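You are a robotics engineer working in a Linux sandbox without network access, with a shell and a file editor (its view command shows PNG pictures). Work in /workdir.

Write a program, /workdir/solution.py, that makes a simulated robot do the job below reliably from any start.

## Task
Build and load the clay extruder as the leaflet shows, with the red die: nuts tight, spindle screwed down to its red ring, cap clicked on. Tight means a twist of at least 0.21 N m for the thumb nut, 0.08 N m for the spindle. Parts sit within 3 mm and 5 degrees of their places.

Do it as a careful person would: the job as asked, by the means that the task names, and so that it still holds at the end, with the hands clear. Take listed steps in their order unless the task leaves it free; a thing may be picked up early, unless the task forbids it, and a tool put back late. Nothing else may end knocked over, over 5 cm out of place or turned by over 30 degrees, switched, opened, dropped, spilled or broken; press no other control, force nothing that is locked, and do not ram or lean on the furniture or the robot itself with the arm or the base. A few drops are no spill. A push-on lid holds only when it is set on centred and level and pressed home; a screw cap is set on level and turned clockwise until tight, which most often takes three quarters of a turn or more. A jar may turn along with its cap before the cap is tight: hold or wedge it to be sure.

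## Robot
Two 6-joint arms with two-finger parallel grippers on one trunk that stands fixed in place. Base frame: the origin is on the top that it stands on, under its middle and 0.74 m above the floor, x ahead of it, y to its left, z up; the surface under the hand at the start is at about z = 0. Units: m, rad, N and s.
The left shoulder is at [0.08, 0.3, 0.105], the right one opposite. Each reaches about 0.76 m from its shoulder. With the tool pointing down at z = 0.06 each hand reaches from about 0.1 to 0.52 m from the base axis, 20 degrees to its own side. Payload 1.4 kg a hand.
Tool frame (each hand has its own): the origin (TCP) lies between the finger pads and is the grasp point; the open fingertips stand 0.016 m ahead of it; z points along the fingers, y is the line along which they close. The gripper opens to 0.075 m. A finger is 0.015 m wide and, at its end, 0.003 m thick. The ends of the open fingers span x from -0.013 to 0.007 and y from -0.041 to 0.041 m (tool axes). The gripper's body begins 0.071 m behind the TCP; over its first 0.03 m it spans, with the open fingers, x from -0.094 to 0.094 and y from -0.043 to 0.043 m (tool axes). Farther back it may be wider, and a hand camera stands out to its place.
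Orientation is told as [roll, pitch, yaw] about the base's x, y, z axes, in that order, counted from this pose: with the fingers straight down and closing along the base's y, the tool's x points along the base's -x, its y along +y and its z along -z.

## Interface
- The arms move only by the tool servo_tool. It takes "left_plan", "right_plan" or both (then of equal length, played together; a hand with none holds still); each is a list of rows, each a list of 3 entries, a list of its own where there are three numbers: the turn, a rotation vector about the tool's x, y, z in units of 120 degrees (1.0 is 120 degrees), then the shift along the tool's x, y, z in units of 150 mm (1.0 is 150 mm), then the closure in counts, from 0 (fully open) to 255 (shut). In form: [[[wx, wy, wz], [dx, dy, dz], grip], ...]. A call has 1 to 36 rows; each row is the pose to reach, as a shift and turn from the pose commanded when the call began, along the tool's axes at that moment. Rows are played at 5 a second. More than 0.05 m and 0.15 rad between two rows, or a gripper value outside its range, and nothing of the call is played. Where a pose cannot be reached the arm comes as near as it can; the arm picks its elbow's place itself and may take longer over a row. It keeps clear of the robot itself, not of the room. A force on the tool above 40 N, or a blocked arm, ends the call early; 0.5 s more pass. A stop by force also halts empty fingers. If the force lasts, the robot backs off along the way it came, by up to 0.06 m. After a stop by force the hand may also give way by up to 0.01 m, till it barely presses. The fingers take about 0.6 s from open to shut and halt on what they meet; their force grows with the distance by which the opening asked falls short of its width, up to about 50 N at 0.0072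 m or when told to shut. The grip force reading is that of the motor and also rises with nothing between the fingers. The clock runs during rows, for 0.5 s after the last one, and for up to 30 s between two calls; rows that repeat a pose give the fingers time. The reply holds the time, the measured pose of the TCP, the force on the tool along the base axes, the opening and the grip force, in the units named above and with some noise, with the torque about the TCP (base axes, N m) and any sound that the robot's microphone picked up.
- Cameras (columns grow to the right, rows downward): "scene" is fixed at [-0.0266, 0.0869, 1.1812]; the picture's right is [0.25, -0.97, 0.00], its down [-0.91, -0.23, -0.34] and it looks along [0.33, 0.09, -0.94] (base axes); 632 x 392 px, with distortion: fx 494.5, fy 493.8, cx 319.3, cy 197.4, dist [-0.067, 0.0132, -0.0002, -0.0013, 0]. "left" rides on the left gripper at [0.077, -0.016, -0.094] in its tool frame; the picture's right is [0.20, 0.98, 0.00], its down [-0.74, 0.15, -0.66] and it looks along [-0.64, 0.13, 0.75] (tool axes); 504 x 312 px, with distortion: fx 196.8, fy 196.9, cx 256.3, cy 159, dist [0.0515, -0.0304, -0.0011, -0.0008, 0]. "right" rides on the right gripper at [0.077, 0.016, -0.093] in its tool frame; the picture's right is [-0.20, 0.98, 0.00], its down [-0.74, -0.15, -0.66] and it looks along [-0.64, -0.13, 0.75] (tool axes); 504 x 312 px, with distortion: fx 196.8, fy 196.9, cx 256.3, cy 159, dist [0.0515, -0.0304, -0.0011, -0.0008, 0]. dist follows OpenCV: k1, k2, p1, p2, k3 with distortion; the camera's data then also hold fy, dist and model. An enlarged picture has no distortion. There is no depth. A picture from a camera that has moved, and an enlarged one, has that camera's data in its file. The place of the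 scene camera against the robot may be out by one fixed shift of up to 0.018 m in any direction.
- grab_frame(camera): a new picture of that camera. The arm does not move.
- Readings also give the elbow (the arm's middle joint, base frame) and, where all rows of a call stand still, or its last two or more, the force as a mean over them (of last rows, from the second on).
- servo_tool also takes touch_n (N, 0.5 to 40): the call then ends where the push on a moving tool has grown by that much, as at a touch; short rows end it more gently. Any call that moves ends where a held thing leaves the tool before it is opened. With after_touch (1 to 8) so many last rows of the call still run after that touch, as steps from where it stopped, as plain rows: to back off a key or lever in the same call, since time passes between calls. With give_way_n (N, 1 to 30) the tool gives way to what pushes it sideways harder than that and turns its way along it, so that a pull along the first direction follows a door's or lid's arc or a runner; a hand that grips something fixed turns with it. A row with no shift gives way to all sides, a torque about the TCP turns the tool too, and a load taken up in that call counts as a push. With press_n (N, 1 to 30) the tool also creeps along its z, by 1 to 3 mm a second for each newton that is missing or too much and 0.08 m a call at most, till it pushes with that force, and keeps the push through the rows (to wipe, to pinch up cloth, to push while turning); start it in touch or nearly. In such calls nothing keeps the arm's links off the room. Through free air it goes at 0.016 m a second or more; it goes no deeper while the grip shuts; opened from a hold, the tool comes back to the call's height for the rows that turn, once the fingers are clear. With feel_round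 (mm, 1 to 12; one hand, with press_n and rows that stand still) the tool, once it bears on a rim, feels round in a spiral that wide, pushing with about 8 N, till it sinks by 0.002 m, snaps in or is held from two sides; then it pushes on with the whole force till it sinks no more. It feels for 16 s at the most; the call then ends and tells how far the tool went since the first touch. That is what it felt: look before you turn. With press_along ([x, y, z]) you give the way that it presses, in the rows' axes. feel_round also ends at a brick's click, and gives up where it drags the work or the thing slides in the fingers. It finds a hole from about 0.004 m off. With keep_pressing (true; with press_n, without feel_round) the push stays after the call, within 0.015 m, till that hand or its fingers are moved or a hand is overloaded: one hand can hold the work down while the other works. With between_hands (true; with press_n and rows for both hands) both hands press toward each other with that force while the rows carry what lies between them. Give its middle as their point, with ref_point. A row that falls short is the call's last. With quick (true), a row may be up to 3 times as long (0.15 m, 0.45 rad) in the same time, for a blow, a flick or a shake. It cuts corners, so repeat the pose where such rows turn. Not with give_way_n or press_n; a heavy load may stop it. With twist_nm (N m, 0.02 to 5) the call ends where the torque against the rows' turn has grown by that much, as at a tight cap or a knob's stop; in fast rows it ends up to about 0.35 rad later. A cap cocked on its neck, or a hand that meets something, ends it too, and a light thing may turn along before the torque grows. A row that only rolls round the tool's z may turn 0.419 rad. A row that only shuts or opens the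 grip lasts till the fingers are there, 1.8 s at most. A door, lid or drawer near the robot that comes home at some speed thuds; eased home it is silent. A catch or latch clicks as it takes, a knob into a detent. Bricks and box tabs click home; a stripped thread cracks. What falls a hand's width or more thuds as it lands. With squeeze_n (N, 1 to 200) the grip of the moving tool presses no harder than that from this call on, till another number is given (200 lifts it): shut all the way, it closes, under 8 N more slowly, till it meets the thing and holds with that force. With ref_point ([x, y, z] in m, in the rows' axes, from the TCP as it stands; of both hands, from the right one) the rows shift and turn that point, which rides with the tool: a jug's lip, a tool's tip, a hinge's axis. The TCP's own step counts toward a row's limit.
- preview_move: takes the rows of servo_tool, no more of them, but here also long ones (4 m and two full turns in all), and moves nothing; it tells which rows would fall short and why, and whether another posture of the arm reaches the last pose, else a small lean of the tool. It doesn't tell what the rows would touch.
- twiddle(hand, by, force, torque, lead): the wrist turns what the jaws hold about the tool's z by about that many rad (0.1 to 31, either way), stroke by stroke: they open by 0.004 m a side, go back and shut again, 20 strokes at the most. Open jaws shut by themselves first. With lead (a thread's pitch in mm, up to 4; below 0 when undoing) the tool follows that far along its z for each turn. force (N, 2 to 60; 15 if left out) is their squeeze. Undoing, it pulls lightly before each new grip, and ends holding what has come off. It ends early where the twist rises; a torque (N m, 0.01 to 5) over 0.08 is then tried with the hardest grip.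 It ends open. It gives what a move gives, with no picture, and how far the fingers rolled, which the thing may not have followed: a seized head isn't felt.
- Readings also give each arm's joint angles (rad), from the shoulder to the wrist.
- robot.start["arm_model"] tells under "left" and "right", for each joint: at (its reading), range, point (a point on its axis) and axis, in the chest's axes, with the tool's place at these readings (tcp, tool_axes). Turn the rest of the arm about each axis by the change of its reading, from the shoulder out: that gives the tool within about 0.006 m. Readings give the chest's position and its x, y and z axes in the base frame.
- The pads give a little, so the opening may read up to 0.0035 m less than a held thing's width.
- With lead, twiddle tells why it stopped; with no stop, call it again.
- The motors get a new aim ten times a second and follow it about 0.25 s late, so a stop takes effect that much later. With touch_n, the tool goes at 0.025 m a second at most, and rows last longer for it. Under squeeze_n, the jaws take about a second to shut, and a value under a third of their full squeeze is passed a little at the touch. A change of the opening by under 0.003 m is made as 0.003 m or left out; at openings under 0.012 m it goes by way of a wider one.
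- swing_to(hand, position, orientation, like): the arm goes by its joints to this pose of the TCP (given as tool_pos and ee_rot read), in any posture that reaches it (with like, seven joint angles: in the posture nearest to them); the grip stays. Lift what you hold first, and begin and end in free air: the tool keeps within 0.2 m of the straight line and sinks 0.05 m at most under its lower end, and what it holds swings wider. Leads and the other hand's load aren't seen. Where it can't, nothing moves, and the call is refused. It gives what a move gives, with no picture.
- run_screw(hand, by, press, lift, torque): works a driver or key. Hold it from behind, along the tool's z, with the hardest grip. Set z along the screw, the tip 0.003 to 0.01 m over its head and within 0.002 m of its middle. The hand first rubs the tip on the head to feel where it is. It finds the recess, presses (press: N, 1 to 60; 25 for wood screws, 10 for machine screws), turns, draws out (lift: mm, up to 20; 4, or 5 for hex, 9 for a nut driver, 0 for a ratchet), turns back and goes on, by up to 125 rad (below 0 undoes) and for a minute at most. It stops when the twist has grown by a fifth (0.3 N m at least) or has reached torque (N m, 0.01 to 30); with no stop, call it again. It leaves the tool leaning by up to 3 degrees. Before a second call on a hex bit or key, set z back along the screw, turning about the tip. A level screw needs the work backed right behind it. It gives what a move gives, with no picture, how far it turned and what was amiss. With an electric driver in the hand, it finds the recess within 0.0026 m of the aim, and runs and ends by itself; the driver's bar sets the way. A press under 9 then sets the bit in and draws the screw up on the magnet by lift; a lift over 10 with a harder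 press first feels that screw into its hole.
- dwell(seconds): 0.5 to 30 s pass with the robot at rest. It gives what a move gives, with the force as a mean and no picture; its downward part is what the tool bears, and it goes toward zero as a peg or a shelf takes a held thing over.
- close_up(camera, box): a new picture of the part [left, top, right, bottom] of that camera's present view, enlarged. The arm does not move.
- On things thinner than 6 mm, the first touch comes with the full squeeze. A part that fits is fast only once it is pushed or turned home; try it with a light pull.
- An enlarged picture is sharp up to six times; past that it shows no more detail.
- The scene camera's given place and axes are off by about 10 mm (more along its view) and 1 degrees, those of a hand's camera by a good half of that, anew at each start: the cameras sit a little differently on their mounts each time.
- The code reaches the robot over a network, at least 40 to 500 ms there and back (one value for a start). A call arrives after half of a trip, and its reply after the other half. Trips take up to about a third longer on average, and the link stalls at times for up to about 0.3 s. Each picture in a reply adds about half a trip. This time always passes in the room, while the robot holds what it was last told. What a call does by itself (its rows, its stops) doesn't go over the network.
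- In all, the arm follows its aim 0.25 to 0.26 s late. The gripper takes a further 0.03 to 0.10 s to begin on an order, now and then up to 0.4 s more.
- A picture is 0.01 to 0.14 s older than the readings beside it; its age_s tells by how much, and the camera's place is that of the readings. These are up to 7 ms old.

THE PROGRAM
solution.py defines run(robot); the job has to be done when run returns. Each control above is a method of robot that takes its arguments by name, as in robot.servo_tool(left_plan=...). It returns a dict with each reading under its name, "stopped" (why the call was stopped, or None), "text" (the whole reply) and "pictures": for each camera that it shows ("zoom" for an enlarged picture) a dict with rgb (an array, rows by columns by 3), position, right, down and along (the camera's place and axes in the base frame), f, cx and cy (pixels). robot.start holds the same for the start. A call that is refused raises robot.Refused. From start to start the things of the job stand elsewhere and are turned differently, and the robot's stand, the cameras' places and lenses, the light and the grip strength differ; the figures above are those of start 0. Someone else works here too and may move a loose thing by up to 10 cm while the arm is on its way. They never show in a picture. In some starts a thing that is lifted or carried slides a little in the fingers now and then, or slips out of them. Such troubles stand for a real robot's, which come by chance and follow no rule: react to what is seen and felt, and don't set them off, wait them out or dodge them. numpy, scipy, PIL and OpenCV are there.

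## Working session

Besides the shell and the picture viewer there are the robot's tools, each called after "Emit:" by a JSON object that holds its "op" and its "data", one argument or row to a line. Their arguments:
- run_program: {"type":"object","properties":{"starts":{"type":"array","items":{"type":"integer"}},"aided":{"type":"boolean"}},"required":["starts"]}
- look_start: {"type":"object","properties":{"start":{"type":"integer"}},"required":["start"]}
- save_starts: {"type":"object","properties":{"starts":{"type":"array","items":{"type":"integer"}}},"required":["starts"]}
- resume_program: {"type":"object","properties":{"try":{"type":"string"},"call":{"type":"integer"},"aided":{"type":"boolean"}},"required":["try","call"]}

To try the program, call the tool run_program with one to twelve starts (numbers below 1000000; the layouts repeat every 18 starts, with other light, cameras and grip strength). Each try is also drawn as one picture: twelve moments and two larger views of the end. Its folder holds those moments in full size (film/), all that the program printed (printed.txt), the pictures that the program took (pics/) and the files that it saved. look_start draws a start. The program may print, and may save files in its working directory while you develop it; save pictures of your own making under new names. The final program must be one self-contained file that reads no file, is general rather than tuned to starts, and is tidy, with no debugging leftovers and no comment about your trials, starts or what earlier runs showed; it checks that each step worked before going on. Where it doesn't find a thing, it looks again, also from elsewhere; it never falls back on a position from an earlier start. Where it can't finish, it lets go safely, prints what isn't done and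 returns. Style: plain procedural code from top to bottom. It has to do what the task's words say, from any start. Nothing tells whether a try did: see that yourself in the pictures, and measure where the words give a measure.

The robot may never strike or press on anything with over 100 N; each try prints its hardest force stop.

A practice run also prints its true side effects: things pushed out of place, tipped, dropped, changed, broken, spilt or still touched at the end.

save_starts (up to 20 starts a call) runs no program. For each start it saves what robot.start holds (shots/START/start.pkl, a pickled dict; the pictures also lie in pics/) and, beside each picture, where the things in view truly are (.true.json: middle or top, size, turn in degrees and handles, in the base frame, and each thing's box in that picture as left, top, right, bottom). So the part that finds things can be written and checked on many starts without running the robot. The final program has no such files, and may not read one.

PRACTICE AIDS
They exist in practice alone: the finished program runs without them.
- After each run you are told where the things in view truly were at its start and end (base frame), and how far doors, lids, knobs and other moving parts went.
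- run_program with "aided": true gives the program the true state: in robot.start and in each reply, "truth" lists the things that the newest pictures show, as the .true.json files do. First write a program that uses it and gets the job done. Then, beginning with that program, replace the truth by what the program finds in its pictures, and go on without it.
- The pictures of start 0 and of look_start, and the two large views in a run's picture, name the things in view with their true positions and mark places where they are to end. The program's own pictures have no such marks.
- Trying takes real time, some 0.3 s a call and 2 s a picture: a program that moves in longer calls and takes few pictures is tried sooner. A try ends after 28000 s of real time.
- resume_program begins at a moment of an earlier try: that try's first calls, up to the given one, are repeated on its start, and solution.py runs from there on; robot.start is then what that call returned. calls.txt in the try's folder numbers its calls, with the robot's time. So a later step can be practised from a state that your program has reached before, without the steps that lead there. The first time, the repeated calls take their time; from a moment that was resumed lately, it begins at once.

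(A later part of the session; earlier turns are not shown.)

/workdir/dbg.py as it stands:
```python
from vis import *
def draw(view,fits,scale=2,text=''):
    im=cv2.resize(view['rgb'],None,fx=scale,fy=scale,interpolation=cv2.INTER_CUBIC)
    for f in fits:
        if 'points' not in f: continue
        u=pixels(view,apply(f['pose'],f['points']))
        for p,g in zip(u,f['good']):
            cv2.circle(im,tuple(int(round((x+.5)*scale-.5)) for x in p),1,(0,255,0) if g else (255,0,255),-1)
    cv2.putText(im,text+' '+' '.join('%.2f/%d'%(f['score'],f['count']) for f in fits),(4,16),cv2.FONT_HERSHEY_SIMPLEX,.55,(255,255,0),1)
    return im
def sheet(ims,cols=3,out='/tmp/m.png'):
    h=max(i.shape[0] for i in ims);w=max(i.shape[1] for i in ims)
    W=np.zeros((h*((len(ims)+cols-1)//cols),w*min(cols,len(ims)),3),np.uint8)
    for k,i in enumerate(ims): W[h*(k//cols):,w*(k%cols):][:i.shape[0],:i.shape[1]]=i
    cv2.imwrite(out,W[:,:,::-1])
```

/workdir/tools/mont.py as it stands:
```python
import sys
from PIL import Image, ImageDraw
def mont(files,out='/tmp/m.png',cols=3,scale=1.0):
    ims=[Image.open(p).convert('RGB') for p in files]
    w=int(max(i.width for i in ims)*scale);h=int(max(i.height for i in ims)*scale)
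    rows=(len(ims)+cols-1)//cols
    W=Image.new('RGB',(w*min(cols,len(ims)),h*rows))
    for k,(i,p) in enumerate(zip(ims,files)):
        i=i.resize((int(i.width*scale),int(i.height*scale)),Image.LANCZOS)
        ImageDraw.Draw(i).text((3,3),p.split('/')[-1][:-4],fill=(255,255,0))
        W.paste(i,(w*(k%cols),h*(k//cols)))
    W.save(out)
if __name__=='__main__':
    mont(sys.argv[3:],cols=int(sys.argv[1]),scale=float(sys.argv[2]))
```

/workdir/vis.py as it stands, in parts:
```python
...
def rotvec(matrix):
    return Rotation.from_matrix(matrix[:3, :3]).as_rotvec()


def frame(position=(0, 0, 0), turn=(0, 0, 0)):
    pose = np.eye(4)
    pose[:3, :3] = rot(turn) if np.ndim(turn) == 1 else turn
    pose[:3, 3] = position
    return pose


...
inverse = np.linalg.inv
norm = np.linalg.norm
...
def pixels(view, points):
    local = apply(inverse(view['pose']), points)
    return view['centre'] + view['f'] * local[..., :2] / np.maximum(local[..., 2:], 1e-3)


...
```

View /workdir/start0/pics/000_scene.png

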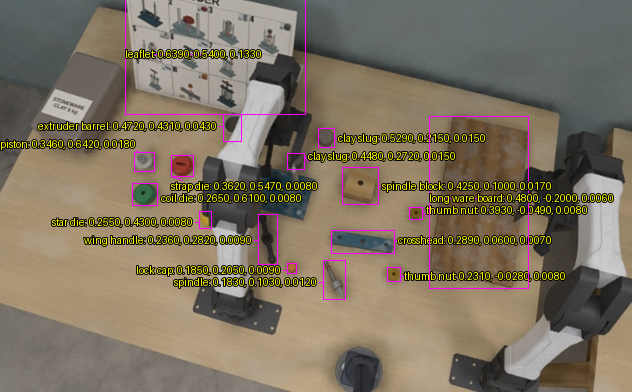

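```bash
cd /workdir; cat solution.py; ls runs; cat shots/0/pics/*scene.true.json | head -c 5000
```

```text
import sys,pickle;sys.path.insert(0,'/workdir')
from kin import *
DB=np.array([6,15,15,18,15,13])/1000;BIAS=np.array([-1,-3,0,-1,0,0])/1000
def run(robot):
    a=Arm(robot,'left')
    a.sync([0.22,0.53,0.19],Rz(1.0)@Ry(-.3)@R0)
    q0=a.qc();rng=np.random.default_rng(0)
    def play(Q): a.play([fk(.3,q) for q in Q])
    def err(qt):
        p,R=a.pose();p2,R2=fk(.3,qt);return np.r_[(p-p2),a.q()-qt]*1000
    def rep(n,E):
        E=np.array(E);print(n,'pos rms',np.sqrt((E[:,:3]**2).mean(0)).round(2),'max',np.linalg.norm(E[:,:3],axis=1).max().round(1),'q mean',E[:,3:].mean(0).round(1),'sd',E[:,3:].std(0).round(1))
    def ff(qt,g=1,hold=2,n=2):
        q=a.q();d=qt-q;s=np.sign(d)*(abs(d)>.002)
        play([q+d*(k+1)/n+BIAS+g*DB*s for k in range(n)]+[qt+BIAS+g*DB*s]*hold+[qt+BIAS])
    for name,g,hold in [('ff',1,2),('ff h1',1.1,1),('ff h0',1.3,0)]:
        E=[[],[],[]]
        for k in range(14):
            qt=q0+rng.uniform(-.035,.035,6)
            for i in range(3):
                ff(qt,g,hold,4 if i==0 else 1);E[i].append(err(qt))
        for i in range(3): rep(name+str(i),E[i])
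    for name,amps,rp in [('d1',np.linspace(2.2,.6,10),1),('d2',np.linspace(3,1,12),1),('d3',np.linspace(1.6,.6,8),2),('d4',np.linspace(2.2,.8,24),1)]:
        E=[]
        for k in range(14):
            qt=q0+rng.uniform(-.035,.035,6)
            a.jmove(qt);play([qt+BIAS]+[qt+BIAS+DB*np.array([1,1,-1,-1,1,1])*m*(-1)**i for i,m in enumerate(amps) for _ in range(rp)]+[qt+BIAS]);E.append(err(qt))
        rep(name,E)
    # swing_to as a re-sync
    for k in range(4):
        p,R=a.pose();t=a.r['time'];a.sync(p,R);print('sync',(a.pose()[0]-p)*1000,a.r['time']-t,a.r['left_wrist_force'])
        a.jmove(q0+rng.uniform(-.035,.035,6))
002_start7
003_start11
004_start2
005_start2
006_start2
007_start2
008_start12
008_start14
008_start15
008_start16
008_start7
008_start9
009_start7
010_start2
011_start2
{"time_s": 0.0, "things": [{"name": "strap die", "centre": [0.362, 0.547, 0.008], "size": [0.056, 0.056, 0.016], "yaw": 95.0, "tilt": 0, "foot_top_z": [0.0, 0.016], "box": [171, 155, 193, 176]}, {"name": "extruder barrel", "centre": [0.472, 0.431, 0.043], "size": [0.057, 0.057, 0.085], "yaw": 148.0, "tilt": 0, "foot_top_z": [0.0, 0.085], "box": [223, 114, 241, 141]}, {"name": "clay slug", "centre": [0.448, 0.272, 0.015], "size": [0.042, 0.042, 0.03], "yaw": 134.0, "tilt": 0, "foot_top_z": [0.0, 0.03], "box": [287, 153, 304, 169]}, {"name": "clay slug", "centre": [0.529, 0.215, 0.015], "size": [0.042, 0.042, 0.03], "yaw": 136.0, "tilt": 0, "foot_top_z": [0.0, 0.03], "box": [318, 128, 334, 147]}, {"name": "piston", "centre": [0.346, 0.642, 0.018], "size": [0.045, 0.045, 0.036], "yaw": 155.0, "tilt": 0, "foot_top_z": [0.0, 0.036], "box": [134, 152, 154, 171]}, {"name": "crosshead", "centre": [0.289, 0.06, 0.007], "size": [0.146, 0.032, 0.014], "yaw": -84.0, "tilt": 0, "foot_top_z": [0.0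, 0.014], "box": [331, 230, 394, 253]}, {"name": "wing handle", "centre": [0.236, 0.282, 0.009], "size": [0.124, 0.028, 0.018], "yaw": -150.0, "tilt": 0, "foot_top_z": [0.0, 0.018], "box": [258, 214, 277, 264]}, {"name": "thumb nut", "centre": [0.231, -0.028, 0.008], "size": [0.03, 0.03, 0.016], "yaw": 1.0, "tilt": 0, "foot_top_z": [0.0, 0.016], "box": [387, 267, 400, 281]}, {"name": "thumb nut", "centre": [0.393, -0.049, 0.008], "size": [0.03, 0.03, 0.016], "yaw": 118.0, "tilt": 0, "foot_top_z": [0.0, 0.016], "box": [409, 207, 422, 219]}, {"name": "spindle", "centre": [0.183, 0.103, 0.012], "size": [0.028, 0.028, 0.101], "yaw": 115.0, "tilt": 82, "foot_top_z": [-0.013, 0.038], "box": [323, 260, 345, 299]}, {"name": "lock cap", "centre": [0.185, 0.205, 0.009], "size": [0.022, 0.022, 0.017], "yaw": -100.0, "tilt": 0, "foot_top_z": [0.0, 0.017], "box": [287, 263, 296, 273]}, {"name": "long ware board", "centre": [0.48, -0.2, 0.006], "size": [0.2, 0.42, 0.012], "yaw": -88.0, "tilt": 0, "foot_top_z": [0.0, 0.012], "box": [429, 116, 528, 288]}, {"name": "star die", "centre": [0.255, 0.43, 0.008], "size": [0.056, 0.056, 0.016], "yaw": -70.0, "tilt": 0, "foot_top_z": [0.0, 0.016], "box": [199, 211, 211, 228]}, {"name": "spindle block", "centre": [0.425, 0.1, 0.017], "size": [0.07, 0.07, 0.034], "yaw": -90.0, "tilt": 0, "foot_top_z": [0.0, 0.034], "box": [342, 167, 378, 204]}, {"name": "leaflet", "centre": [0.639, 0.54, 0.133], "size": [0.42, 0.193, 0.265], "yaw": -90.0, "tilt": 0, "foot_top_z": [0.0, 0.265], "box": [125, -7, 305, 114]}, {"name": "coil die", "centre": [0.265, 0.61, 0.008], "size": [0.056, 0.056, 0.016], "yaw": -70.0, "tilt": 0, "foot_top_z": [0.0, 0.016], "box": [132, 183, 157, 205]}]}
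```

```bash
cd /workdir; cat > /tmp/a.py <<'E'
import sys;sys.path.insert(0,'/workdir')
from dbg import *
import pickle
L=pickle.load(open('runs/008_start9/log.pkl','rb'))
ims=[]
for t,z in L:
    im=np.array(z['rgb']);h,w=im.shape[:2]
    print(t if not isinstance(t,dict) else (t['name'],t['centre'],t['yaw']),im.shape,z['f'])
    ims.append(im[:, w//2-220:w//2+220])
sheet(ims,4)
E
python3 /tmp/a.py
```

```text
('strap die', [0.128, -0.181, 0.008], -101.0) (389, 632, 3) 2902.9
('extruder barrel', [0.46, -0.029, 0.043], -121.0) (389, 632, 3) 2899.2
('clay slug', [0.387, -0.328, 0.015], -174.0) (389, 632, 3) 2902.9
('clay slug', [0.483, -0.123, 0.015], 48.0) (389, 632, 3) 2899.2
('piston', [0.492, 0.104, 0.018], 69.0) (389, 632, 3) 2877.1
('crosshead', [0.243, -0.415, 0.007], -177.0) (389, 632, 3) 2895.5
('wing handle', [0.25, -0.334, 0.009], -173.0) (389, 632, 3) 2902.9
('thumb nut', [0.306, -0.519, 0.008], 103.0) (389, 632, 3) 2877.1
('thumb nut', [0.194, -0.527, 0.008], -15.0) (389, 632, 3) 2877.1
('spindle', [0.535, -0.468, 0.012], 82.0) (389, 632, 3) 2869.9
('lock cap', [0.462, -0.245, 0.009], 155.0) (389, 632, 3) 2899.2
('coil die', [0.265, 0.11, 0.008], -70.0) (389, 632, 3) 2862.6
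('spindle block', [0.425, -0.4, 0.017], -90.0) (389, 632, 3) 2891.8
('stand', [0.35, -0.2, 0.07], 0) (389, 632, 3) 1652.1
```

View /tmp/m.png

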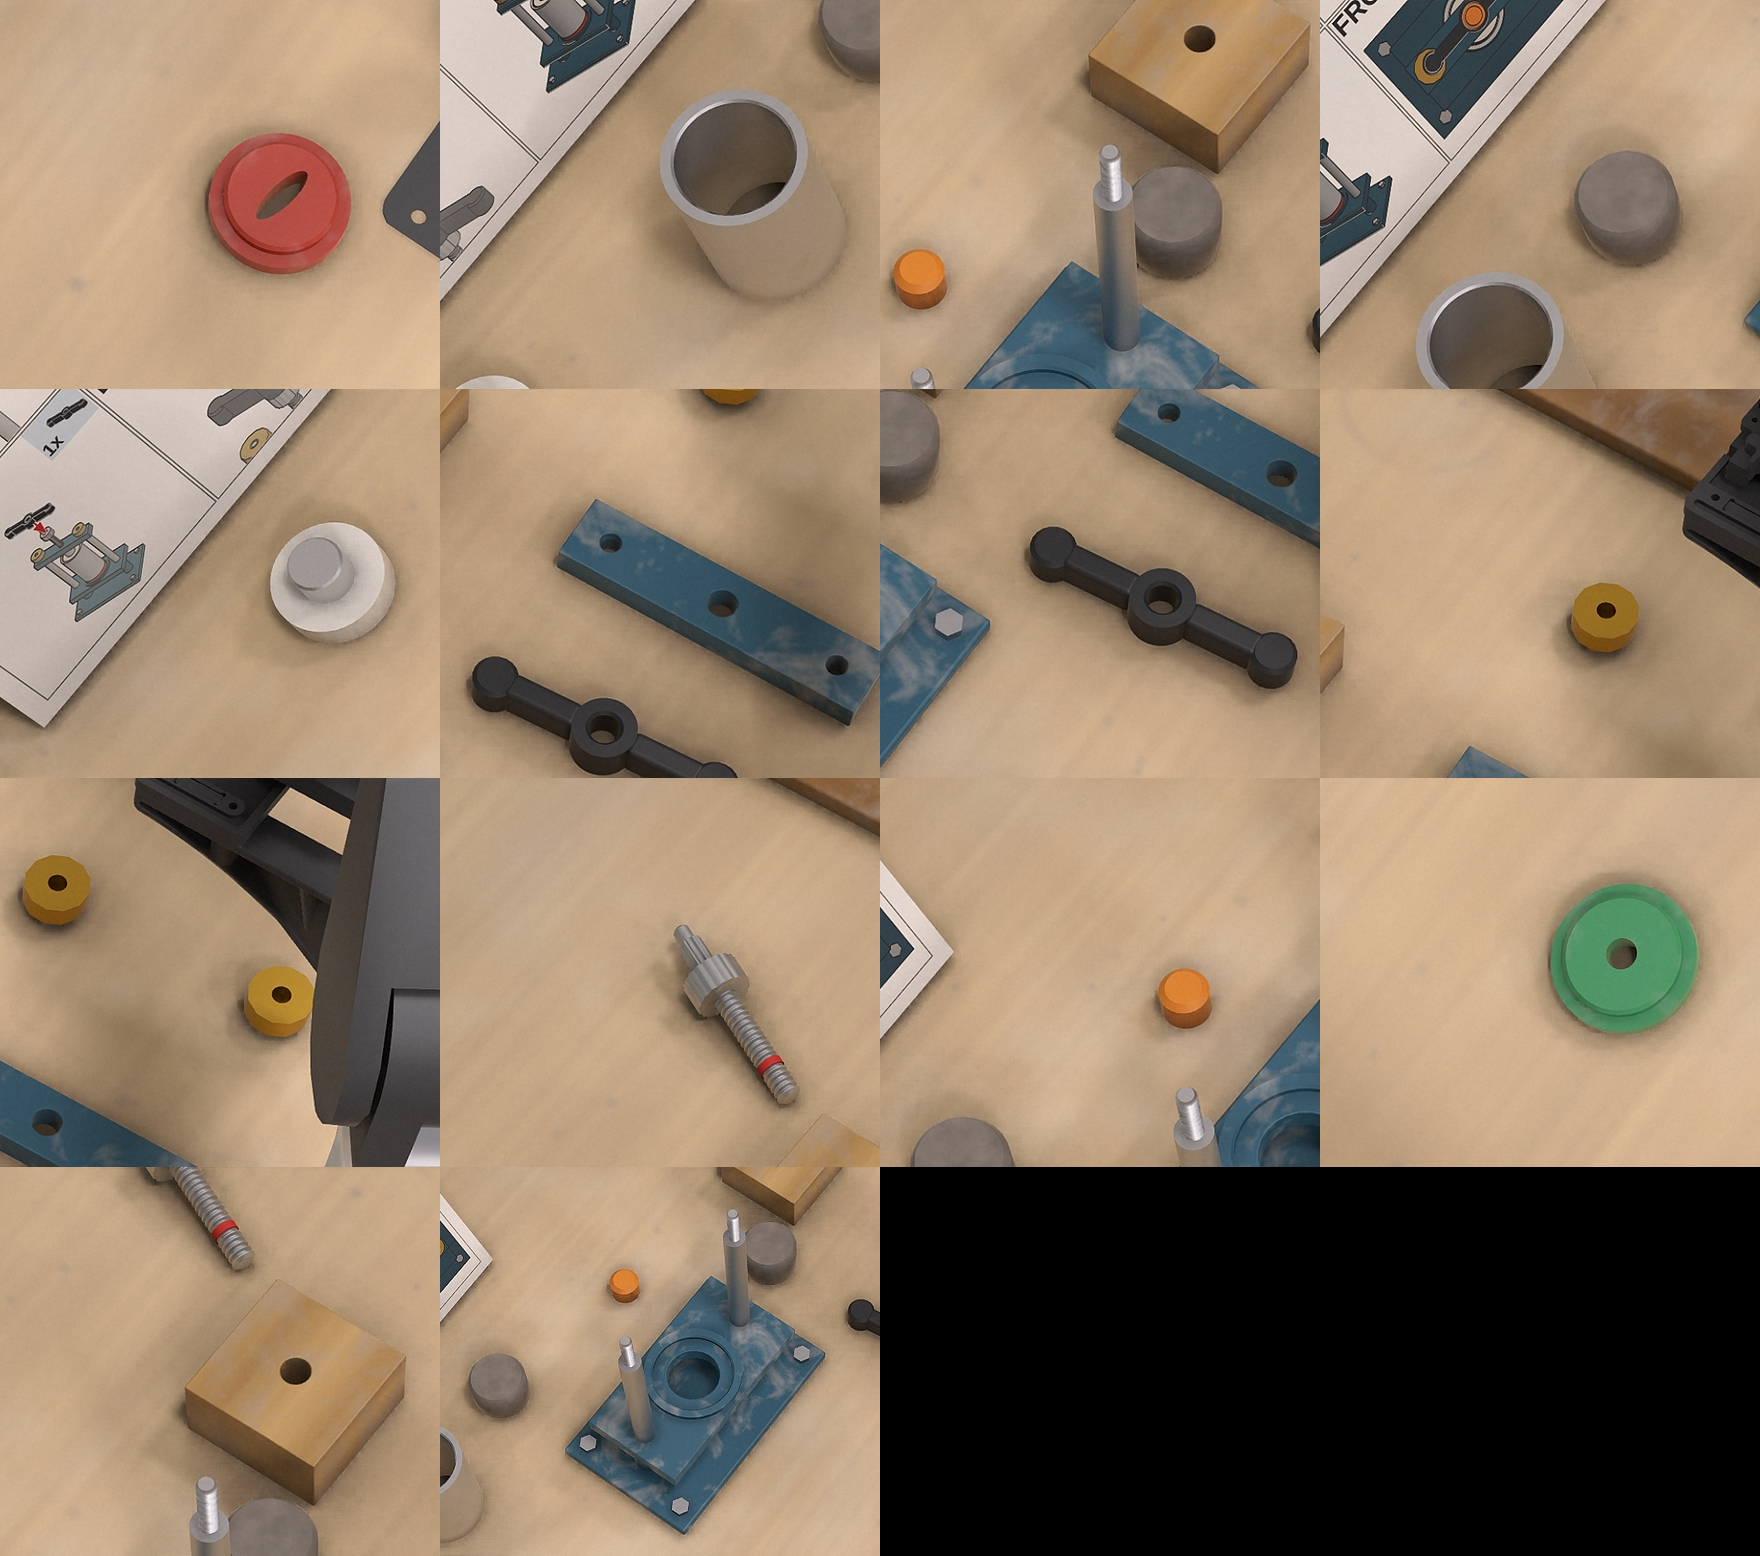

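```bash
cd /workdir; cat > /tmp/a.py <<'E'
import sys;sys.path.insert(0,'/workdir')
from dbg import *
import pickle
L=pickle.load(open('runs/009_start7/log.pkl','rb'))
print(type(L),len(L))
for l in L:
    print([ (type(x).__name__, x if isinstance(x,(str,int,float)) else (list(x.keys())[:4] if isinstance(x,dict) else '')) for x in l])
E
python3 /tmp/a.py; ls runs/009_start7 runs/009_start7/pics | head -60
```

```text
<class 'list'> 8
[('dict', ['stopped', 'text', 'time', 'left_tool_pos']), ('dict', ['position', 'right', 'down', 'along']), ('dict', ['position', 'right', 'down', 'along'])]
[('dict', ['stopped', 'text', 'time', 'left_tool_pos']), ('dict', ['position', 'right', 'down', 'along']), ('dict', ['position', 'right', 'down', 'along'])]
[('dict', ['stopped', 'text', 'time', 'left_tool_pos']), ('dict', ['position', 'right', 'down', 'along']), ('dict', ['position', 'right', 'down', 'along'])]
[('dict', ['stopped', 'text', 'time', 'left_tool_pos']), ('dict', ['position', 'right', 'down', 'along']), ('dict', ['position', 'right', 'down', 'along'])]
[('dict', ['stopped', 'text', 'time', 'left_tool_pos']), ('dict', ['position', 'right', 'down', 'along'])]
[('dict', ['stopped', 'text', 'time', 'left_tool_pos']), ('dict', ['position', 'right', 'down', 'along'])]
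[('dict', ['stopped', 'text', 'time', 'left_tool_pos']), ('dict', ['position', 'right', 'down', 'along'])]
[('dict', ['stopped', 'text', 'time', 'left_tool_pos']), ('dict', ['position', 'right', 'down', 'along'])]
runs/009_start7:
calls.txt
film
film.png
log.pkl
pics
printed.txt
solution.py

runs/009_start7/pics:
000_left.json
000_left.png
000_right.json
000_right.png
000_scene.json
000_scene.png
007_zoom.json
007_zoom.png
009_zoom.json
009_zoom.png
011_zoom.json
011_zoom.png
012_zoom.json
012_zoom.png
015_zoom.json
015_zoom.png
016_zoom.json
016_zoom.png
018_zoom.json
018_zoom.png
019_zoom.json
019_zoom.png
023_zoom.json
023_zoom.png
026_zoom.json
026_zoom.png
028_zoom.json
028_zoom.png
031_zoom.json
031_zoom.png
```

```bash
cd /workdir; cat > /tmp/a.py <<'E'
import sys;sys.path.insert(0,'/workdir')
from dbg import *
import pickle
L=pickle.load(open('runs/009_start7/log.pkl','rb'))
ims=[L[0][1]['rgb'],L[2][1]['rgb'],L[0][2]['rgb']]+[l[1]['rgb'] for l in L[4:]]+[L[2][2]['rgb'],L[3][1]['rgb']]
sheet([np.clip((np.array(i)/255.)**.6*255,0,255).astype(np.uint8) for i in ims],3)
E
python3 /tmp/a.py; cat runs/009_start7/solution.py
```

```text
import sys,pickle;sys.path.insert(0,'/workdir')
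from kin import *
def run(robot):
    a=Arm(robot,'left')
    p,R=a.pose()
    a.play([(a.pc+[0,0,.02*k],Ry(-.1*k)@a.Rc) for k in (1,2,3,4)])
    a.sync([0.3,0.3,0.27],Ry(-.5)@R0)
    a.jmove(ik(.3,np.array([0.25,0.6,0.24]),Rz(1.)@Ry(-.4)@R0))
    log=[]
    c=robot.start['pictures']['scene']
    a.jmove(ik(.3,np.array([0.2,0.55,0.1]),Rz(1.)@R0),3)
    for g in (0,85,170,255):
        r=a.play([(a.pc,a.Rc,g)]*5)
        log.append((r,robot.close_up(camera='left',box=[150,90,370,226])['pictures']['zoom'],robot.close_up(camera='left',box=[0,0,504,312])['pictures']['zoom']))
        print(r['left_finger_gap'],r['left_grip_force'])
    a.play([(a.pc,a.Rc,0)]*4)
    for yaw in (-.31,.47,1.26,2.83):
        r=a.jmove(ik(.3,np.array([0.2,0.55,0.1]),Rz(yaw)@R0),3)
        u=project(c,[.2,.55,.19])[0]
        log.append((r,robot.close_up(camera='scene',box=[int(u[0]-120),int(u[1]-100),int(u[0]+120),int(u[1]+90)])['pictures']['zoom']))
    pickle.dump(log,open('log.pkl','wb'))
```

View /tmp/m.png

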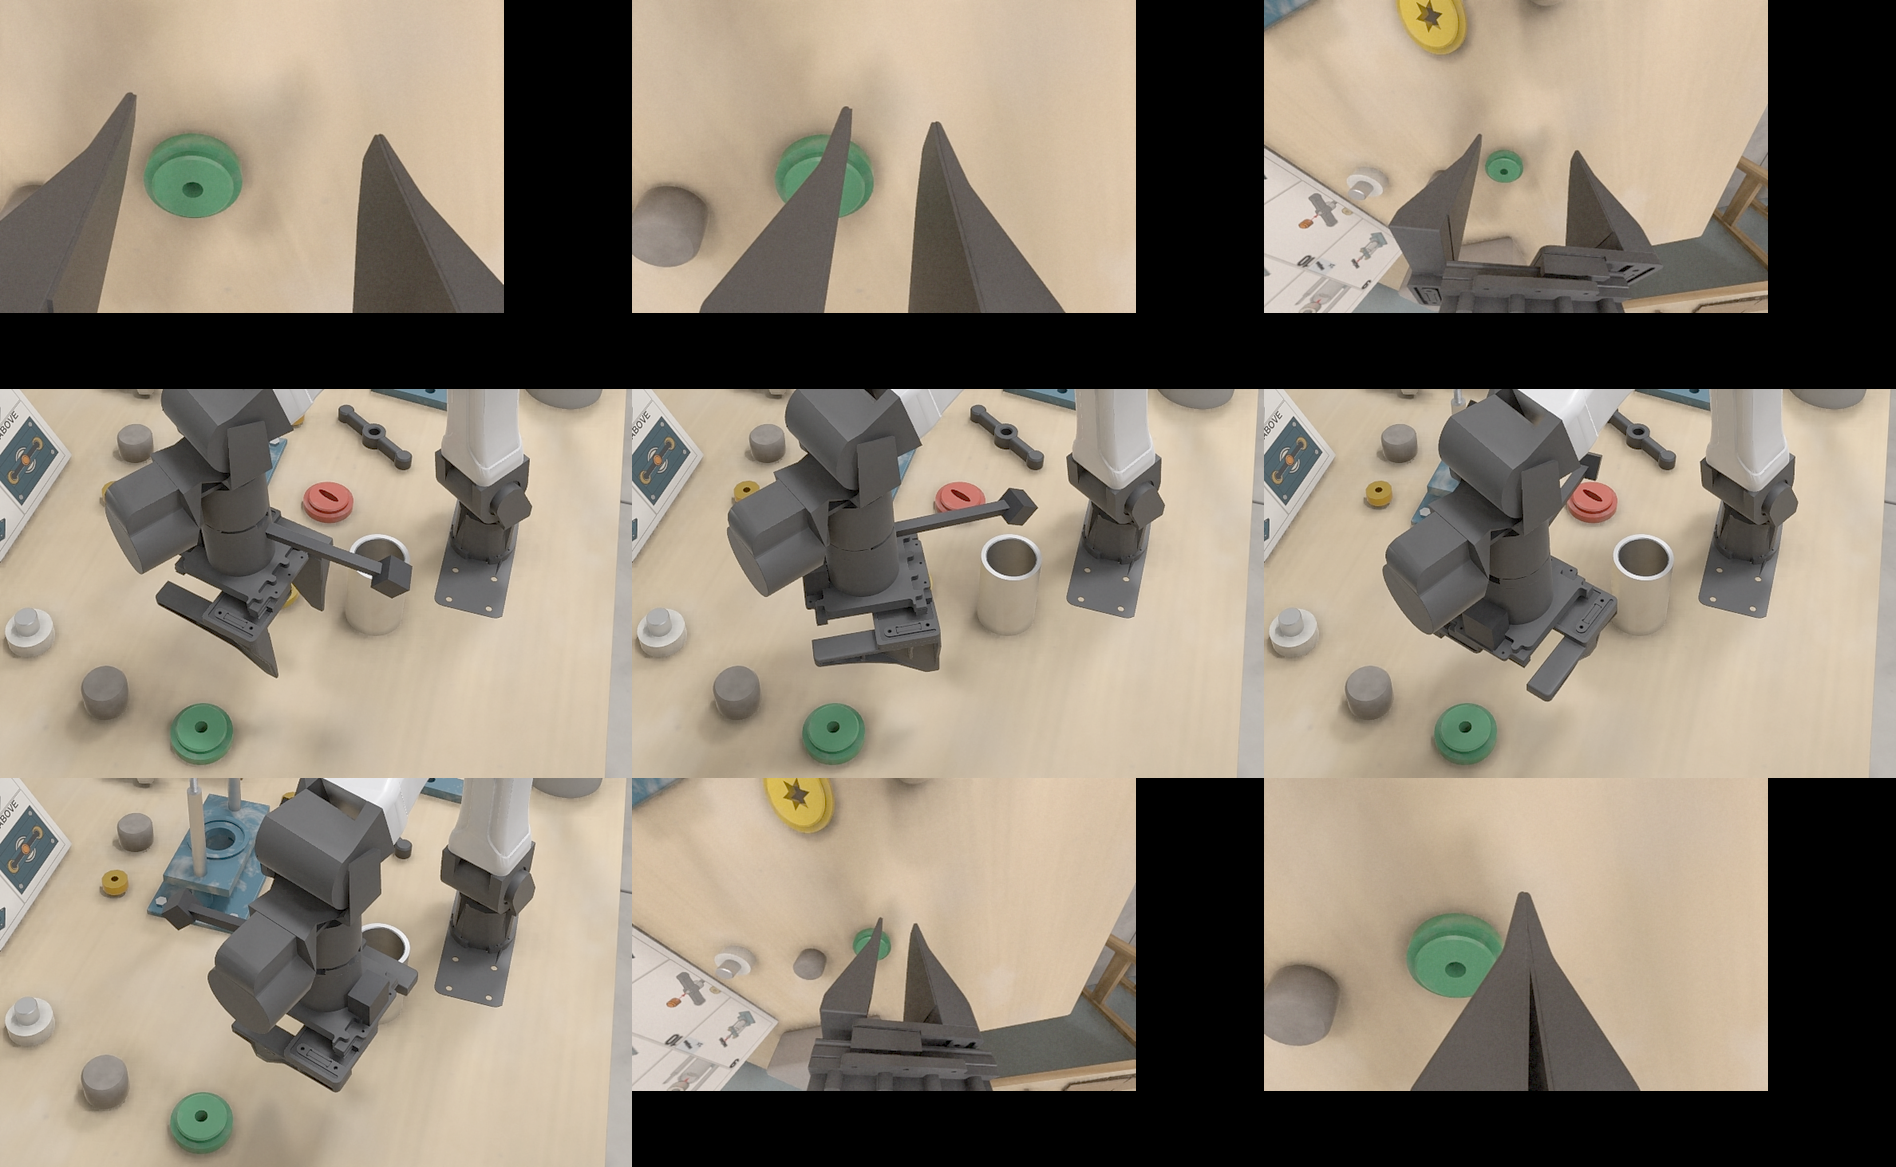

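```bash
cd /workdir; cat > /tmp/a.py <<'E'
import json,glob,numpy as np
P=['strap die','extruder barrel','clay slug','piston','crosshead','wing handle','thumb nut','spindle','lock cap']
def pts(t):
    sx,sy=t['size'][:2]
    if t['name']=='spindle': sx,sy=.028,.101
    if abs(sx-sy)<1e-4 and 'block' not in t['name']:
        a=np.linspace(0,6.283,24);u=np.c_[np.cos(a),np.sin(a)]*sx/2
    else:
        s=np.linspace(-.5,.5,40);u=np.vstack([np.c_[s*sx,s*0+k*sy/2] for k in(-1,1)]+[np.c_[s*0+k*sx/2,s*sy] for k in(-1,1)])
    a=np.radians(t['yaw']);return u@np.array([[np.cos(a),np.sin(a)],[-np.sin(a),np.cos(a)]])+t['centre'][:2]
for s in range(18):
    T={}
    for f in glob.glob(f'shots/{s}/pics/*.true.json'):
        for t in json.load(open(f))['things']: T[(t['name'],tuple(t['centre']))]=t
    T=list(T.values())
    b=[t for t in T if t['name']=='spindle block']
    y=b[0]['centre'][1]+.2 if b else np.nan
    T.append(dict(name='stand',centre=[.367,y,0],size=[.11,.176,0],yaw=0))
    o={}
    for t in T:
        if t['name'] in P:
            for u in T:
                if u is t: continue
                d=np.linalg.norm(pts(t)[:,None]-pts(u)[None],axis=2).min();k='part' if u['name'] in P else u['name']
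                if d<o.get(k,(9,))[0]: o[k]=(d,t['name'])
    print(s,y,' '.join('%s:%d(%s)'%(k.split()[-1] if 'die' not in k else k[:4],v[0]*1000,v[1].split()[-1]) for k,v in sorted(o.items()) if v[0]<.1),'|',[(t['name'][:7],t['centre'][0],round(t['centre'][1]-y,2),t['yaw'],t['size'] if s==0 or 'bag' in t['name'] and s<4 else '') for t in T if t['name'] not in P and t['name'] not in('stand','star die','coil die','spindle block','long ware board')])
E
python3 /tmp/a.py; python3 tools/mont.py 3 1 shots/{2,5,7,8,12,16}/pics/000_scene.png
```

```text
0 0.30000000000000004 coil:36(piston) leaflet:42(barrel) board:38(nut) part:23(handle) block:84(slug) stand:5(slug) star:80(handle) | [('leaflet', 0.639, 0.24, -90.0, [0.42, 0.193, 0.265])]
1 -0.2 coil:66(piston) leaflet:52(slug) part:18(spindle) block:33(crosshead) stand:2(barrel) star:47(handle) | [('bagged ', 0.45, 0.55, -94.0, [0.14, 0.24, 0.085]), ('leaflet', 0.633, 0.21, -85.0, '')]
2 0.30000000000000004 board:35(nut) part:26(nut) block:0(spindle) stand:11(barrel) star:81(die) | [('bagged ', 0.45, 0.55, -94.0, [0.14, 0.24, 0.085])]
3 -0.3 coil:52(barrel) leaflet:35(slug) part:17(crosshead) block:69(cap) stand:5(handle) star:55(handle) | [('bagged ', 0.45, 0.55, -94.0, [0.14, 0.24, 0.085]), ('leaflet', 0.623, 0.23, -87.0, '')]
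4 -0.3 leaflet:36(piston) part:38(crosshead) block:24(crosshead) stand:17(crosshead) | [('bagged ', 0.45, 0.55, -94.0, ''), ('leaflet', 0.657, 0.23, -90.0, '')]
5 -0.2 coil:69(piston) leaflet:54(crosshead) part:29(handle) block:24(cap) stand:3(handle) star:97(nut) | [('bagged ', 0.45, 0.55, -94.0, ''), ('leaflet', 0.661, 0.24, -88.0, '')]
6 0.30000000000000004 coil:81(slug) part:46(slug) block:5(spindle) stand:32(handle) star:40(handle) | [('bagged ', 0.45, 0.55, -94.0, '')]
7 0.30000000000000004 coil:48(slug) leaflet:53(piston) part:31(crosshead) block:53(spindle) stand:27(nut) star:49(barrel) | [('leaflet', 0.636, 0.22, -89.0, '')]
8 0.25 coil:34(slug) board:84(nut) part:0(crosshead) block:24(spindle) stand:2(slug) star:59(slug) | [('bagged ', 0.45, 0.55, -94.0, '')]
9 -0.2 leaflet:34(piston) board:71(nut) part:46(crosshead) block:16(slug) stand:19(slug) | [('bagged ', 0.45, 0.55, -94.0, ''), ('leaflet', 0.649, 0.21, -88.0, '')]
10 -0.2 coil:37(piston) leaflet:40(slug) part:48(nut) block:47(nut) stand:49(spindle) star:50(barrel) | [('bagged ', 0.45, 0.55, -94.0, ''), ('leaflet', 0.652, 0.22, -93.0, '')]
11 0.30000000000000004 coil:78(die) leaflet:45(piston) part:28(slug) block:23(cap) stand:1(piston) star:63(slug) | [('leaflet', 0.634, 0.23, -97.0, '')]
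12 -0.2 coil:39(handle) leaflet:40(barrel) board:31(crosshead) part:25(nut) block:59(nut) stand:33(barrel) | [('bagged ', 0.45, 0.55, -94.0, ''), ('leaflet', 0.656, 0.18, -92.0, '')]
13 0.30000000000000004 coil:84(barrel) leaflet:52(slug) part:12(die) block:42(nut) stand:13(piston) star:27(die) | [('leaflet', 0.652, 0.21, -89.0, '')]
14 0.30000000000000004 clay:74(barrel) coil:88(piston) board:65(nut) part:46(nut) block:17(crosshead) stand:28(slug) star:44(slug) | [('bagged ', 0.45, 0.55, -94.0, '')]
15 -0.2 coil:57(barrel) leaflet:44(piston) part:30(die) block:43(crosshead) stand:29(crosshead) | [('bagged ', 0.45, 0.55, -94.0, ''), ('leaflet', 0.652, 0.22, -93.0, '')]
16 -0.3 coil:43(die) part:40(handle) block:31(crosshead) stand:41(barrel) star:72(piston) | [('bagged ', 0.45, 0.55, -94.0, '')]
17 0.30000000000000004 board:93(cap) part:18(barrel) block:40(nut) stand:10(handle) star:60(slug) | [('bagged ', 0.45, 0.55, -94.0, '')]
```

View /tmp/m.png

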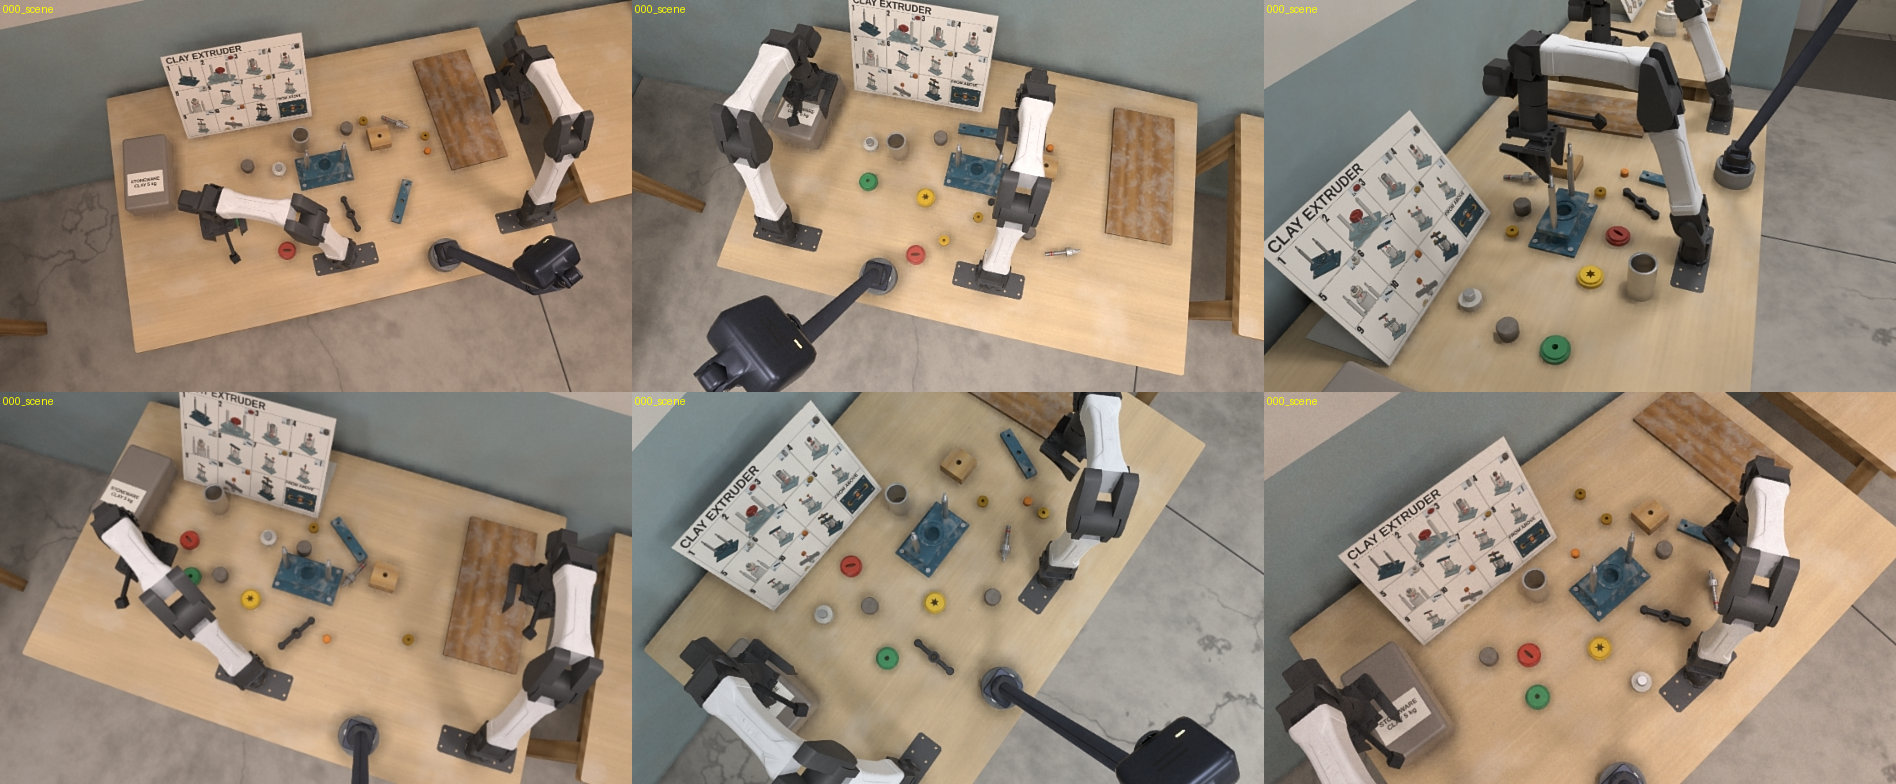

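```bash
cd /workdir; mkdir -p src old; mv kin.py old/; cp /tmp/g.py old/g.py; cat > mot.py <<'E'
from vis import *

# ---------------------------------------------------------------- kinematics

LOW = np.array([-2.5, -1.536, .035, -1.536, -1.536, -2.059])
HIGH = np.array([2.5, 2.059, 3.054, 1.536, 1.536, 2.059])
STICTION = np.array([6, 15, 15, 18, 15, 13]) / 1000
DROOP = np.array([-1, -3, 0, -1, 0, 0]) / 1000
DOWNWARD = np.diag([-1., 1, -1, 1])
UPPER_ARM, FOREARM, WRIST, HAND = .264, (.245, 0, .06), .074, (-.044, 0, -.1663)


def spin(axis, angle):
    """Turns about the x, y or z axis (0, 1, 2) for one angle or an array of them."""
    pose = np.zeros(np.shape(angle) + (4, 4)) + np.eye(4)
    i, j = (axis + 1) % 3, (axis + 2) % 3
    pose[..., i, i] = pose[..., j, j] = np.cos(angle)
    pose[..., j, i] = np.sin(angle)
    pose[..., i, j] = -np.sin(angle)
    return pose


def shift(x=0., y=0., z=0.):
    pose = np.eye(4)
    pose[:3, 3] = x, y, z
    return pose


def links(arm, joints):
    """Frames of the upper arm, the forearm, the wrist and the tool."""
    q = np.moveaxis(np.asarray(joints), -1, 0)
    upper = shift(*arm['foot']) @ spin(2, q[0]) @ shift(.02) @ spin(1, q[1])
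    fore = upper @ shift(z=UPPER_ARM) @ spin(1, q[2] - np.pi / 2)
    wrist = fore @ shift(*FOREARM) @ spin(1, q[3] - np.pi / 2)
    return upper, fore, wrist, wrist @ shift(z=-WRIST) @ spin(0, q[4]) @ spin(2, q[5]) @ shift(*HAND) @ DOWNWARD


def tool_at(arm, joints):
    return links(arm, joints)[3]


def joints_for(arm, tool):
    """Joint angles for one tool pose or an array of them; NaN where the arm is too short."""
    hand = tool @ DOWNWARD @ inverse(shift(*HAND))
    x, y, z = np.moveaxis(hand[..., :3, 3] - arm['foot'], -1, 0)
    yaw = np.arctan2(y, x)
    local = spin(2, -yaw) @ hand
    pitch = np.arctan2(local[..., 0, 2], local[..., 2, 2])
    out, up = np.hypot(x, y) - .02 + WRIST * np.sin(pitch), z + WRIST * np.cos(pitch)
    fore = norm(FOREARM)
    cosine = (out ** 2 + up ** 2 - UPPER_ARM ** 2 - fore ** 2) / (2 * UPPER_ARM * fore)
    bend = np.arccos(np.where(abs(cosine) < .985, cosine, np.nan))
    shoulder = np.arctan2(out, up) - np.arctan2(fore * np.sin(bend), UPPER_ARM + fore * cosine)
    elbow = bend + np.arctan2(FOREARM[2], FOREARM[0])
    return np.stack([yaw, shoulder, elbow, pitch + np.pi - shoulder - elbow, -np.arcsin(np.clip(local[..., 1, 2], -1, 1)),
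                     np.arctan2(local[..., 1, 0], local[..., 1, 1])], -1)


def leeway(joints):
    """Distance to the nearest joint limit, negative where the joints cannot be reached."""
    return np.nan_to_num(np.minimum(joints - LOW, HIGH - joints).min(-1), nan=-1.)


def reading(arm, name):
    return np.array(arm['reply'][arm['hand'] + '_' + name])


def motors(arm):
    q, side = reading(arm, 'joint angles'), np.sign(arm['foot'][1])
    return np.array([-side * q[0], q[1], q[3], q[4], side * (q[5] - np.pi / 2), side * q[6]])


def new_arm(robot, hand):
    return dict(robot=robot, hand=hand, foot=np.array([.06, .3 if hand == 'left' else -.3, .105]), reply=robot.start, grip=0)


def anchor(arm):
    """Makes the commanded pose known by commanding the place where the arm stands."""
    arm['aim'] = np.clip(motors(arm), LOW + .01, HIGH - .01)
    tool = tool_at(arm, arm['aim'])
    angles = Rotation.from_matrix((tool @ DOWNWARD)[:3, :3]).as_euler('xyz')
    arm['reply'] = arm['robot'].swing_to(hand=arm['hand'], position=tool[:3, 3].tolist(), orientation=angles.tolist())


def divide(arm, start, goal, step=.04, turn=.13):
    """Evenly spaced joint rows from start to goal that keep within the limits of a row."""
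    ends = tool_at(arm, np.linspace(start, goal, 21))
    moves = inverse(ends[:-1]) @ ends[1:]
    count = 20 * max(norm(moves[:, :3, 3], axis=1).max() / step, Rotation.from_matrix(moves[:, :3, :3]).magnitude().max() / turn)
    return list(np.linspace(start, goal, int(count) + 2)[1:])


def play(arm, aims, grip=None, **options):
    """Plays rows of motor angles. Returns why the arm stopped early, or None."""
    arm['grip'] = arm['grip'] if grip is None else int(np.clip(round(grip), 0, 255))
    aims = [row for a, b in zip([arm['aim']] + list(aims), aims) for row in divide(arm, a, b, .048, .145)]
    for first in range(0, len(aims), 36):
        moves = inverse(tool_at(arm, arm['aim'])) @ tool_at(arm, aims[first:first + 36])
        rows = [[(rotvec(m) / np.radians(120)).tolist(), (m[:3, 3] / .15).tolist(), arm['grip']] for m in moves]
        arm['reply'] = arm['robot'].servo_tool(**{arm['hand'] + '_plan': rows}, **options)
        arm['aim'] = aims[first:first + 36][-1]
        stopped = arm['reply']['stopped']
        if stopped:
            anchor(arm)
            return stopped
    return None


def follow(arm, path, **options):
    """Moves the motors along a path, leading each joint by its stiction so that it arrives."""
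    path = np.array([motors(arm)] + list(path))
    steps = np.diff(path, axis=0)
    ahead = np.where(abs(steps[-1]) > .002 / len(steps), np.sign(steps[-1]), 0) * (abs(path[-1] - path[0]) > .002)
    leads = np.where(abs(steps) > .002, np.sign(steps), ahead) * 1.1 * STICTION
    aims = list(path[1:] + leads)
    return play(arm, list(np.clip(np.array(aims + [aims[-1], path[-1]]) + DROOP, LOW + .002, HIGH - .002)), **options)
E
cat > solution.py <<'E'
import sys,pickle;sys.path.insert(0,'/workdir')
from mot import *
def mount(s):
    M=np.eye(4);M[:3]=[[0.2032,-0.7384,-0.643,0.077],[0.9791,0.1539,0.1328,-0.016],[0.0009,-0.6566,0.7542,-0.093]]
    if s<0: M=np.diag([1.,-1,1,1])@M@np.diag([-1.,1,1,1])
    return M
def rise(arm,height):
    T=tool_at(arm,motors(arm));yaw=motors(arm)[0];path=[]
    for z in np.linspace(T[2,3],height,6)[1:]:
        tilts=spin(2,yaw)@spin(1,-np.arange(0,1.2,.02))@spin(2,-yaw)
        Q=joints_for(arm,shift(T[0,3],T[1,3],z)@tilts@frame((0,0,0),T[:3,:3]))
        path.append(Q[np.argmax(leeway(Q)>.06)])
    print(follow(arm,path))
def run(robot):
    th=robot.start['truth']
    if isinstance(th,dict): th=th['things']
    blk=[t for t in th if t['name']=='spindle block'][0]['centre']
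    S=np.array([.35,blk[1]+.2,0]);hand='left' if S[1]>0 else 'right';s=np.sign(S[1])
    arms={h:new_arm(robot,h) for h in('left','right')}
    for a in arms.values():
        q=motors(a);t=a['reply']['time'];anchor(a);print('anchor',((motors(a)-q)*1000).round(1),a['reply']['time']-t,a['reply']['text'][:100])
        rise(a,.3)
        q=motors(a);follow(a,divide(a,q,np.array([q[0],-.8,2.,1.1,0,0])))
    arm=arms[hand];M=mount(s);rng=np.random.default_rng(1);log=[]
    base=robot.start['pictures'][hand];K=dict(f=base['f'],centre=np.array([base['cx'],base['cy']]))
    scene=robot.close_up(camera='scene',box=[0,0,632,392]);truth=scene['truth']
    def snap(kind,pts,pad=8):
        u=pixels(dict(K,pose=tool_at(arm,motors(arm))@M),pts);lo,hi=u.min(0)-pad,u.max(0)+pad
        box=np.clip(np.r_[lo,hi],0,[504,312,504,312]).astype(int).tolist()
        r=robot.close_up(camera=hand,box=box);log.append((kind,motors(arm),dict(arm['reply']),r['pictures']['zoom']))
    def up(q):
        for d in np.arange(0,1.3,.05):
            p=np.maximum(q-[0,d,d*.4,0,0,0],LOW+.05);T=tool_at(arm,p)
            if min(T[2,3],(T@M)[2,3])>.29: return p
        return p
    def go(q):
        a=motors(arm);P=[a,up(a),up(q),q]
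        r=follow(arm,[x for u,v in zip(P,P[1:]) for x in divide(arm,u,v)])
        if r: print('stop',r)
    box=np.array([(i*.055,j*.088,0) for i in(-1,1) for j in(-1,1)]+[(0,-.056,.197),(0,.056,.197)])+S
    Q=rng.uniform([-1.3,-1,.6,-1.,-.9,-1.9],[1.3,1.1,2.8,1.45,.9,1.9],(200000,6));T=tool_at(arm,Q);C=T@M
    loc=np.einsum('nij,kj->nki',inverse(C),np.c_[box,np.ones(6)]);u=K['centre']+K['f']*loc[...,:2]/loc[...,2:3]
    d=norm(T[:,:2,3]-S[:2],axis=1);dc=norm(C[:,:2,3]-S[:2],axis=1)
    ok=(loc[...,2].min(1)>.07)&(u>20).all((1,2))&(u[...,0]<484).all(1)&(u[...,1]<215).all(1)&(loc[...,2].mean(1)<.4)
    ok&=((T[:,2,3]>.24)|(d>.2)&(T[:,2,3]>.13))&((C[:,2,3]>.25)|(dc>.14)&(C[:,2,3]>.14))&(T[:,0,3]<.48)&(C[:,0,3]<.5)&(T[:,2,2]<-.2)&(norm(T[:,:2,3]-arm['foot'][:2],axis=1)>.18)&(norm(C[:,:2,3]-arm['foot'][:2],axis=1)>.14)&(T[:,0,3]>.15)
    Q=Q[ok];print(len(Q))
    pick=[0]
    for k in range(23): pick.append(np.argmax(np.min([norm((Q-Q[i])*[1.5,1.5,1.5,1,1,.5],axis=1) for i in pick],0)))
    for q in sorted(Q[pick],key=lambda q:q[0]):
        go(q);snap('stand',box)
    for t in (truth['things'] if isinstance(truth,dict) else truth):
        if t['name'] in('leaflet','long ware board') or 'bag' in t['name']: continue
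        c=np.array(t['centre']);yaw=np.arctan2(c[1]-arm['foot'][1],c[0]-arm['foot'][0]);c[2]=t['foot_top_z'][1]
        for dy,tilt in((rng.uniform(-1,0),.25),(rng.uniform(0,1),.45)):
            near=norm(c[:2]-S[:2])<.21
            q=joints_for(arm,shift(c[0],c[1],.22 if near else max(.11,c[2]+.05))@spin(2,yaw+dy*(.3 if near else 1))@spin(1,-tilt-.15*near)@DOWNWARD)
            if leeway(q)<.03: continue
            go(q);w=max(t['size'])/2+.01
            snap(t,np.array([(i*w,j*w,z) for i in(-1,1) for j in(-1,1) for z in(0,c[2])])+[c[0],c[1],0],12)
    go(joints_for(arm,shift(.2,s*.12,.14)@spin(2,-s*.6)@spin(1,-.1)@DOWNWARD))
    for g in(0,85,170,255):
        play(arm,[arm['aim']]*5,g)
        for b in([150,90,370,226],[90,100,430,311]): log.append(('fingers',motors(arm),dict(arm['reply']),robot.close_up(camera=hand,box=b)['pictures']['zoom']))
    pickle.dump(dict(log=log,hand=hand,S=S,scene=scene['pictures']['zoom'],truth=truth),open('log.pkl','wb'))
    print(arm['reply']['time'])
E
python3 -c "
from mot import *
a=dict(foot=np.array([.06,.3,.105]));Q=np.random.uniform(-.5,.5,(5,6))+[0,.3,1.5,.8,0,0]
print(abs(joints_for(a,tool_at(a,Q))-Q).max(), tool_at(a,[0.002,.464,1.29,1.417,.012,.012]))"
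```

```text
8.881784197001252e-16 [[-0.9994739  -0.01364141 -0.02942493  0.39893155]
 [-0.01399782  0.99983072  0.01194089  0.30214547]
 [ 0.02925706  0.01234649 -0.99949567  0.116552  ]
 [ 0.          0.          0.          1.        ]]
```

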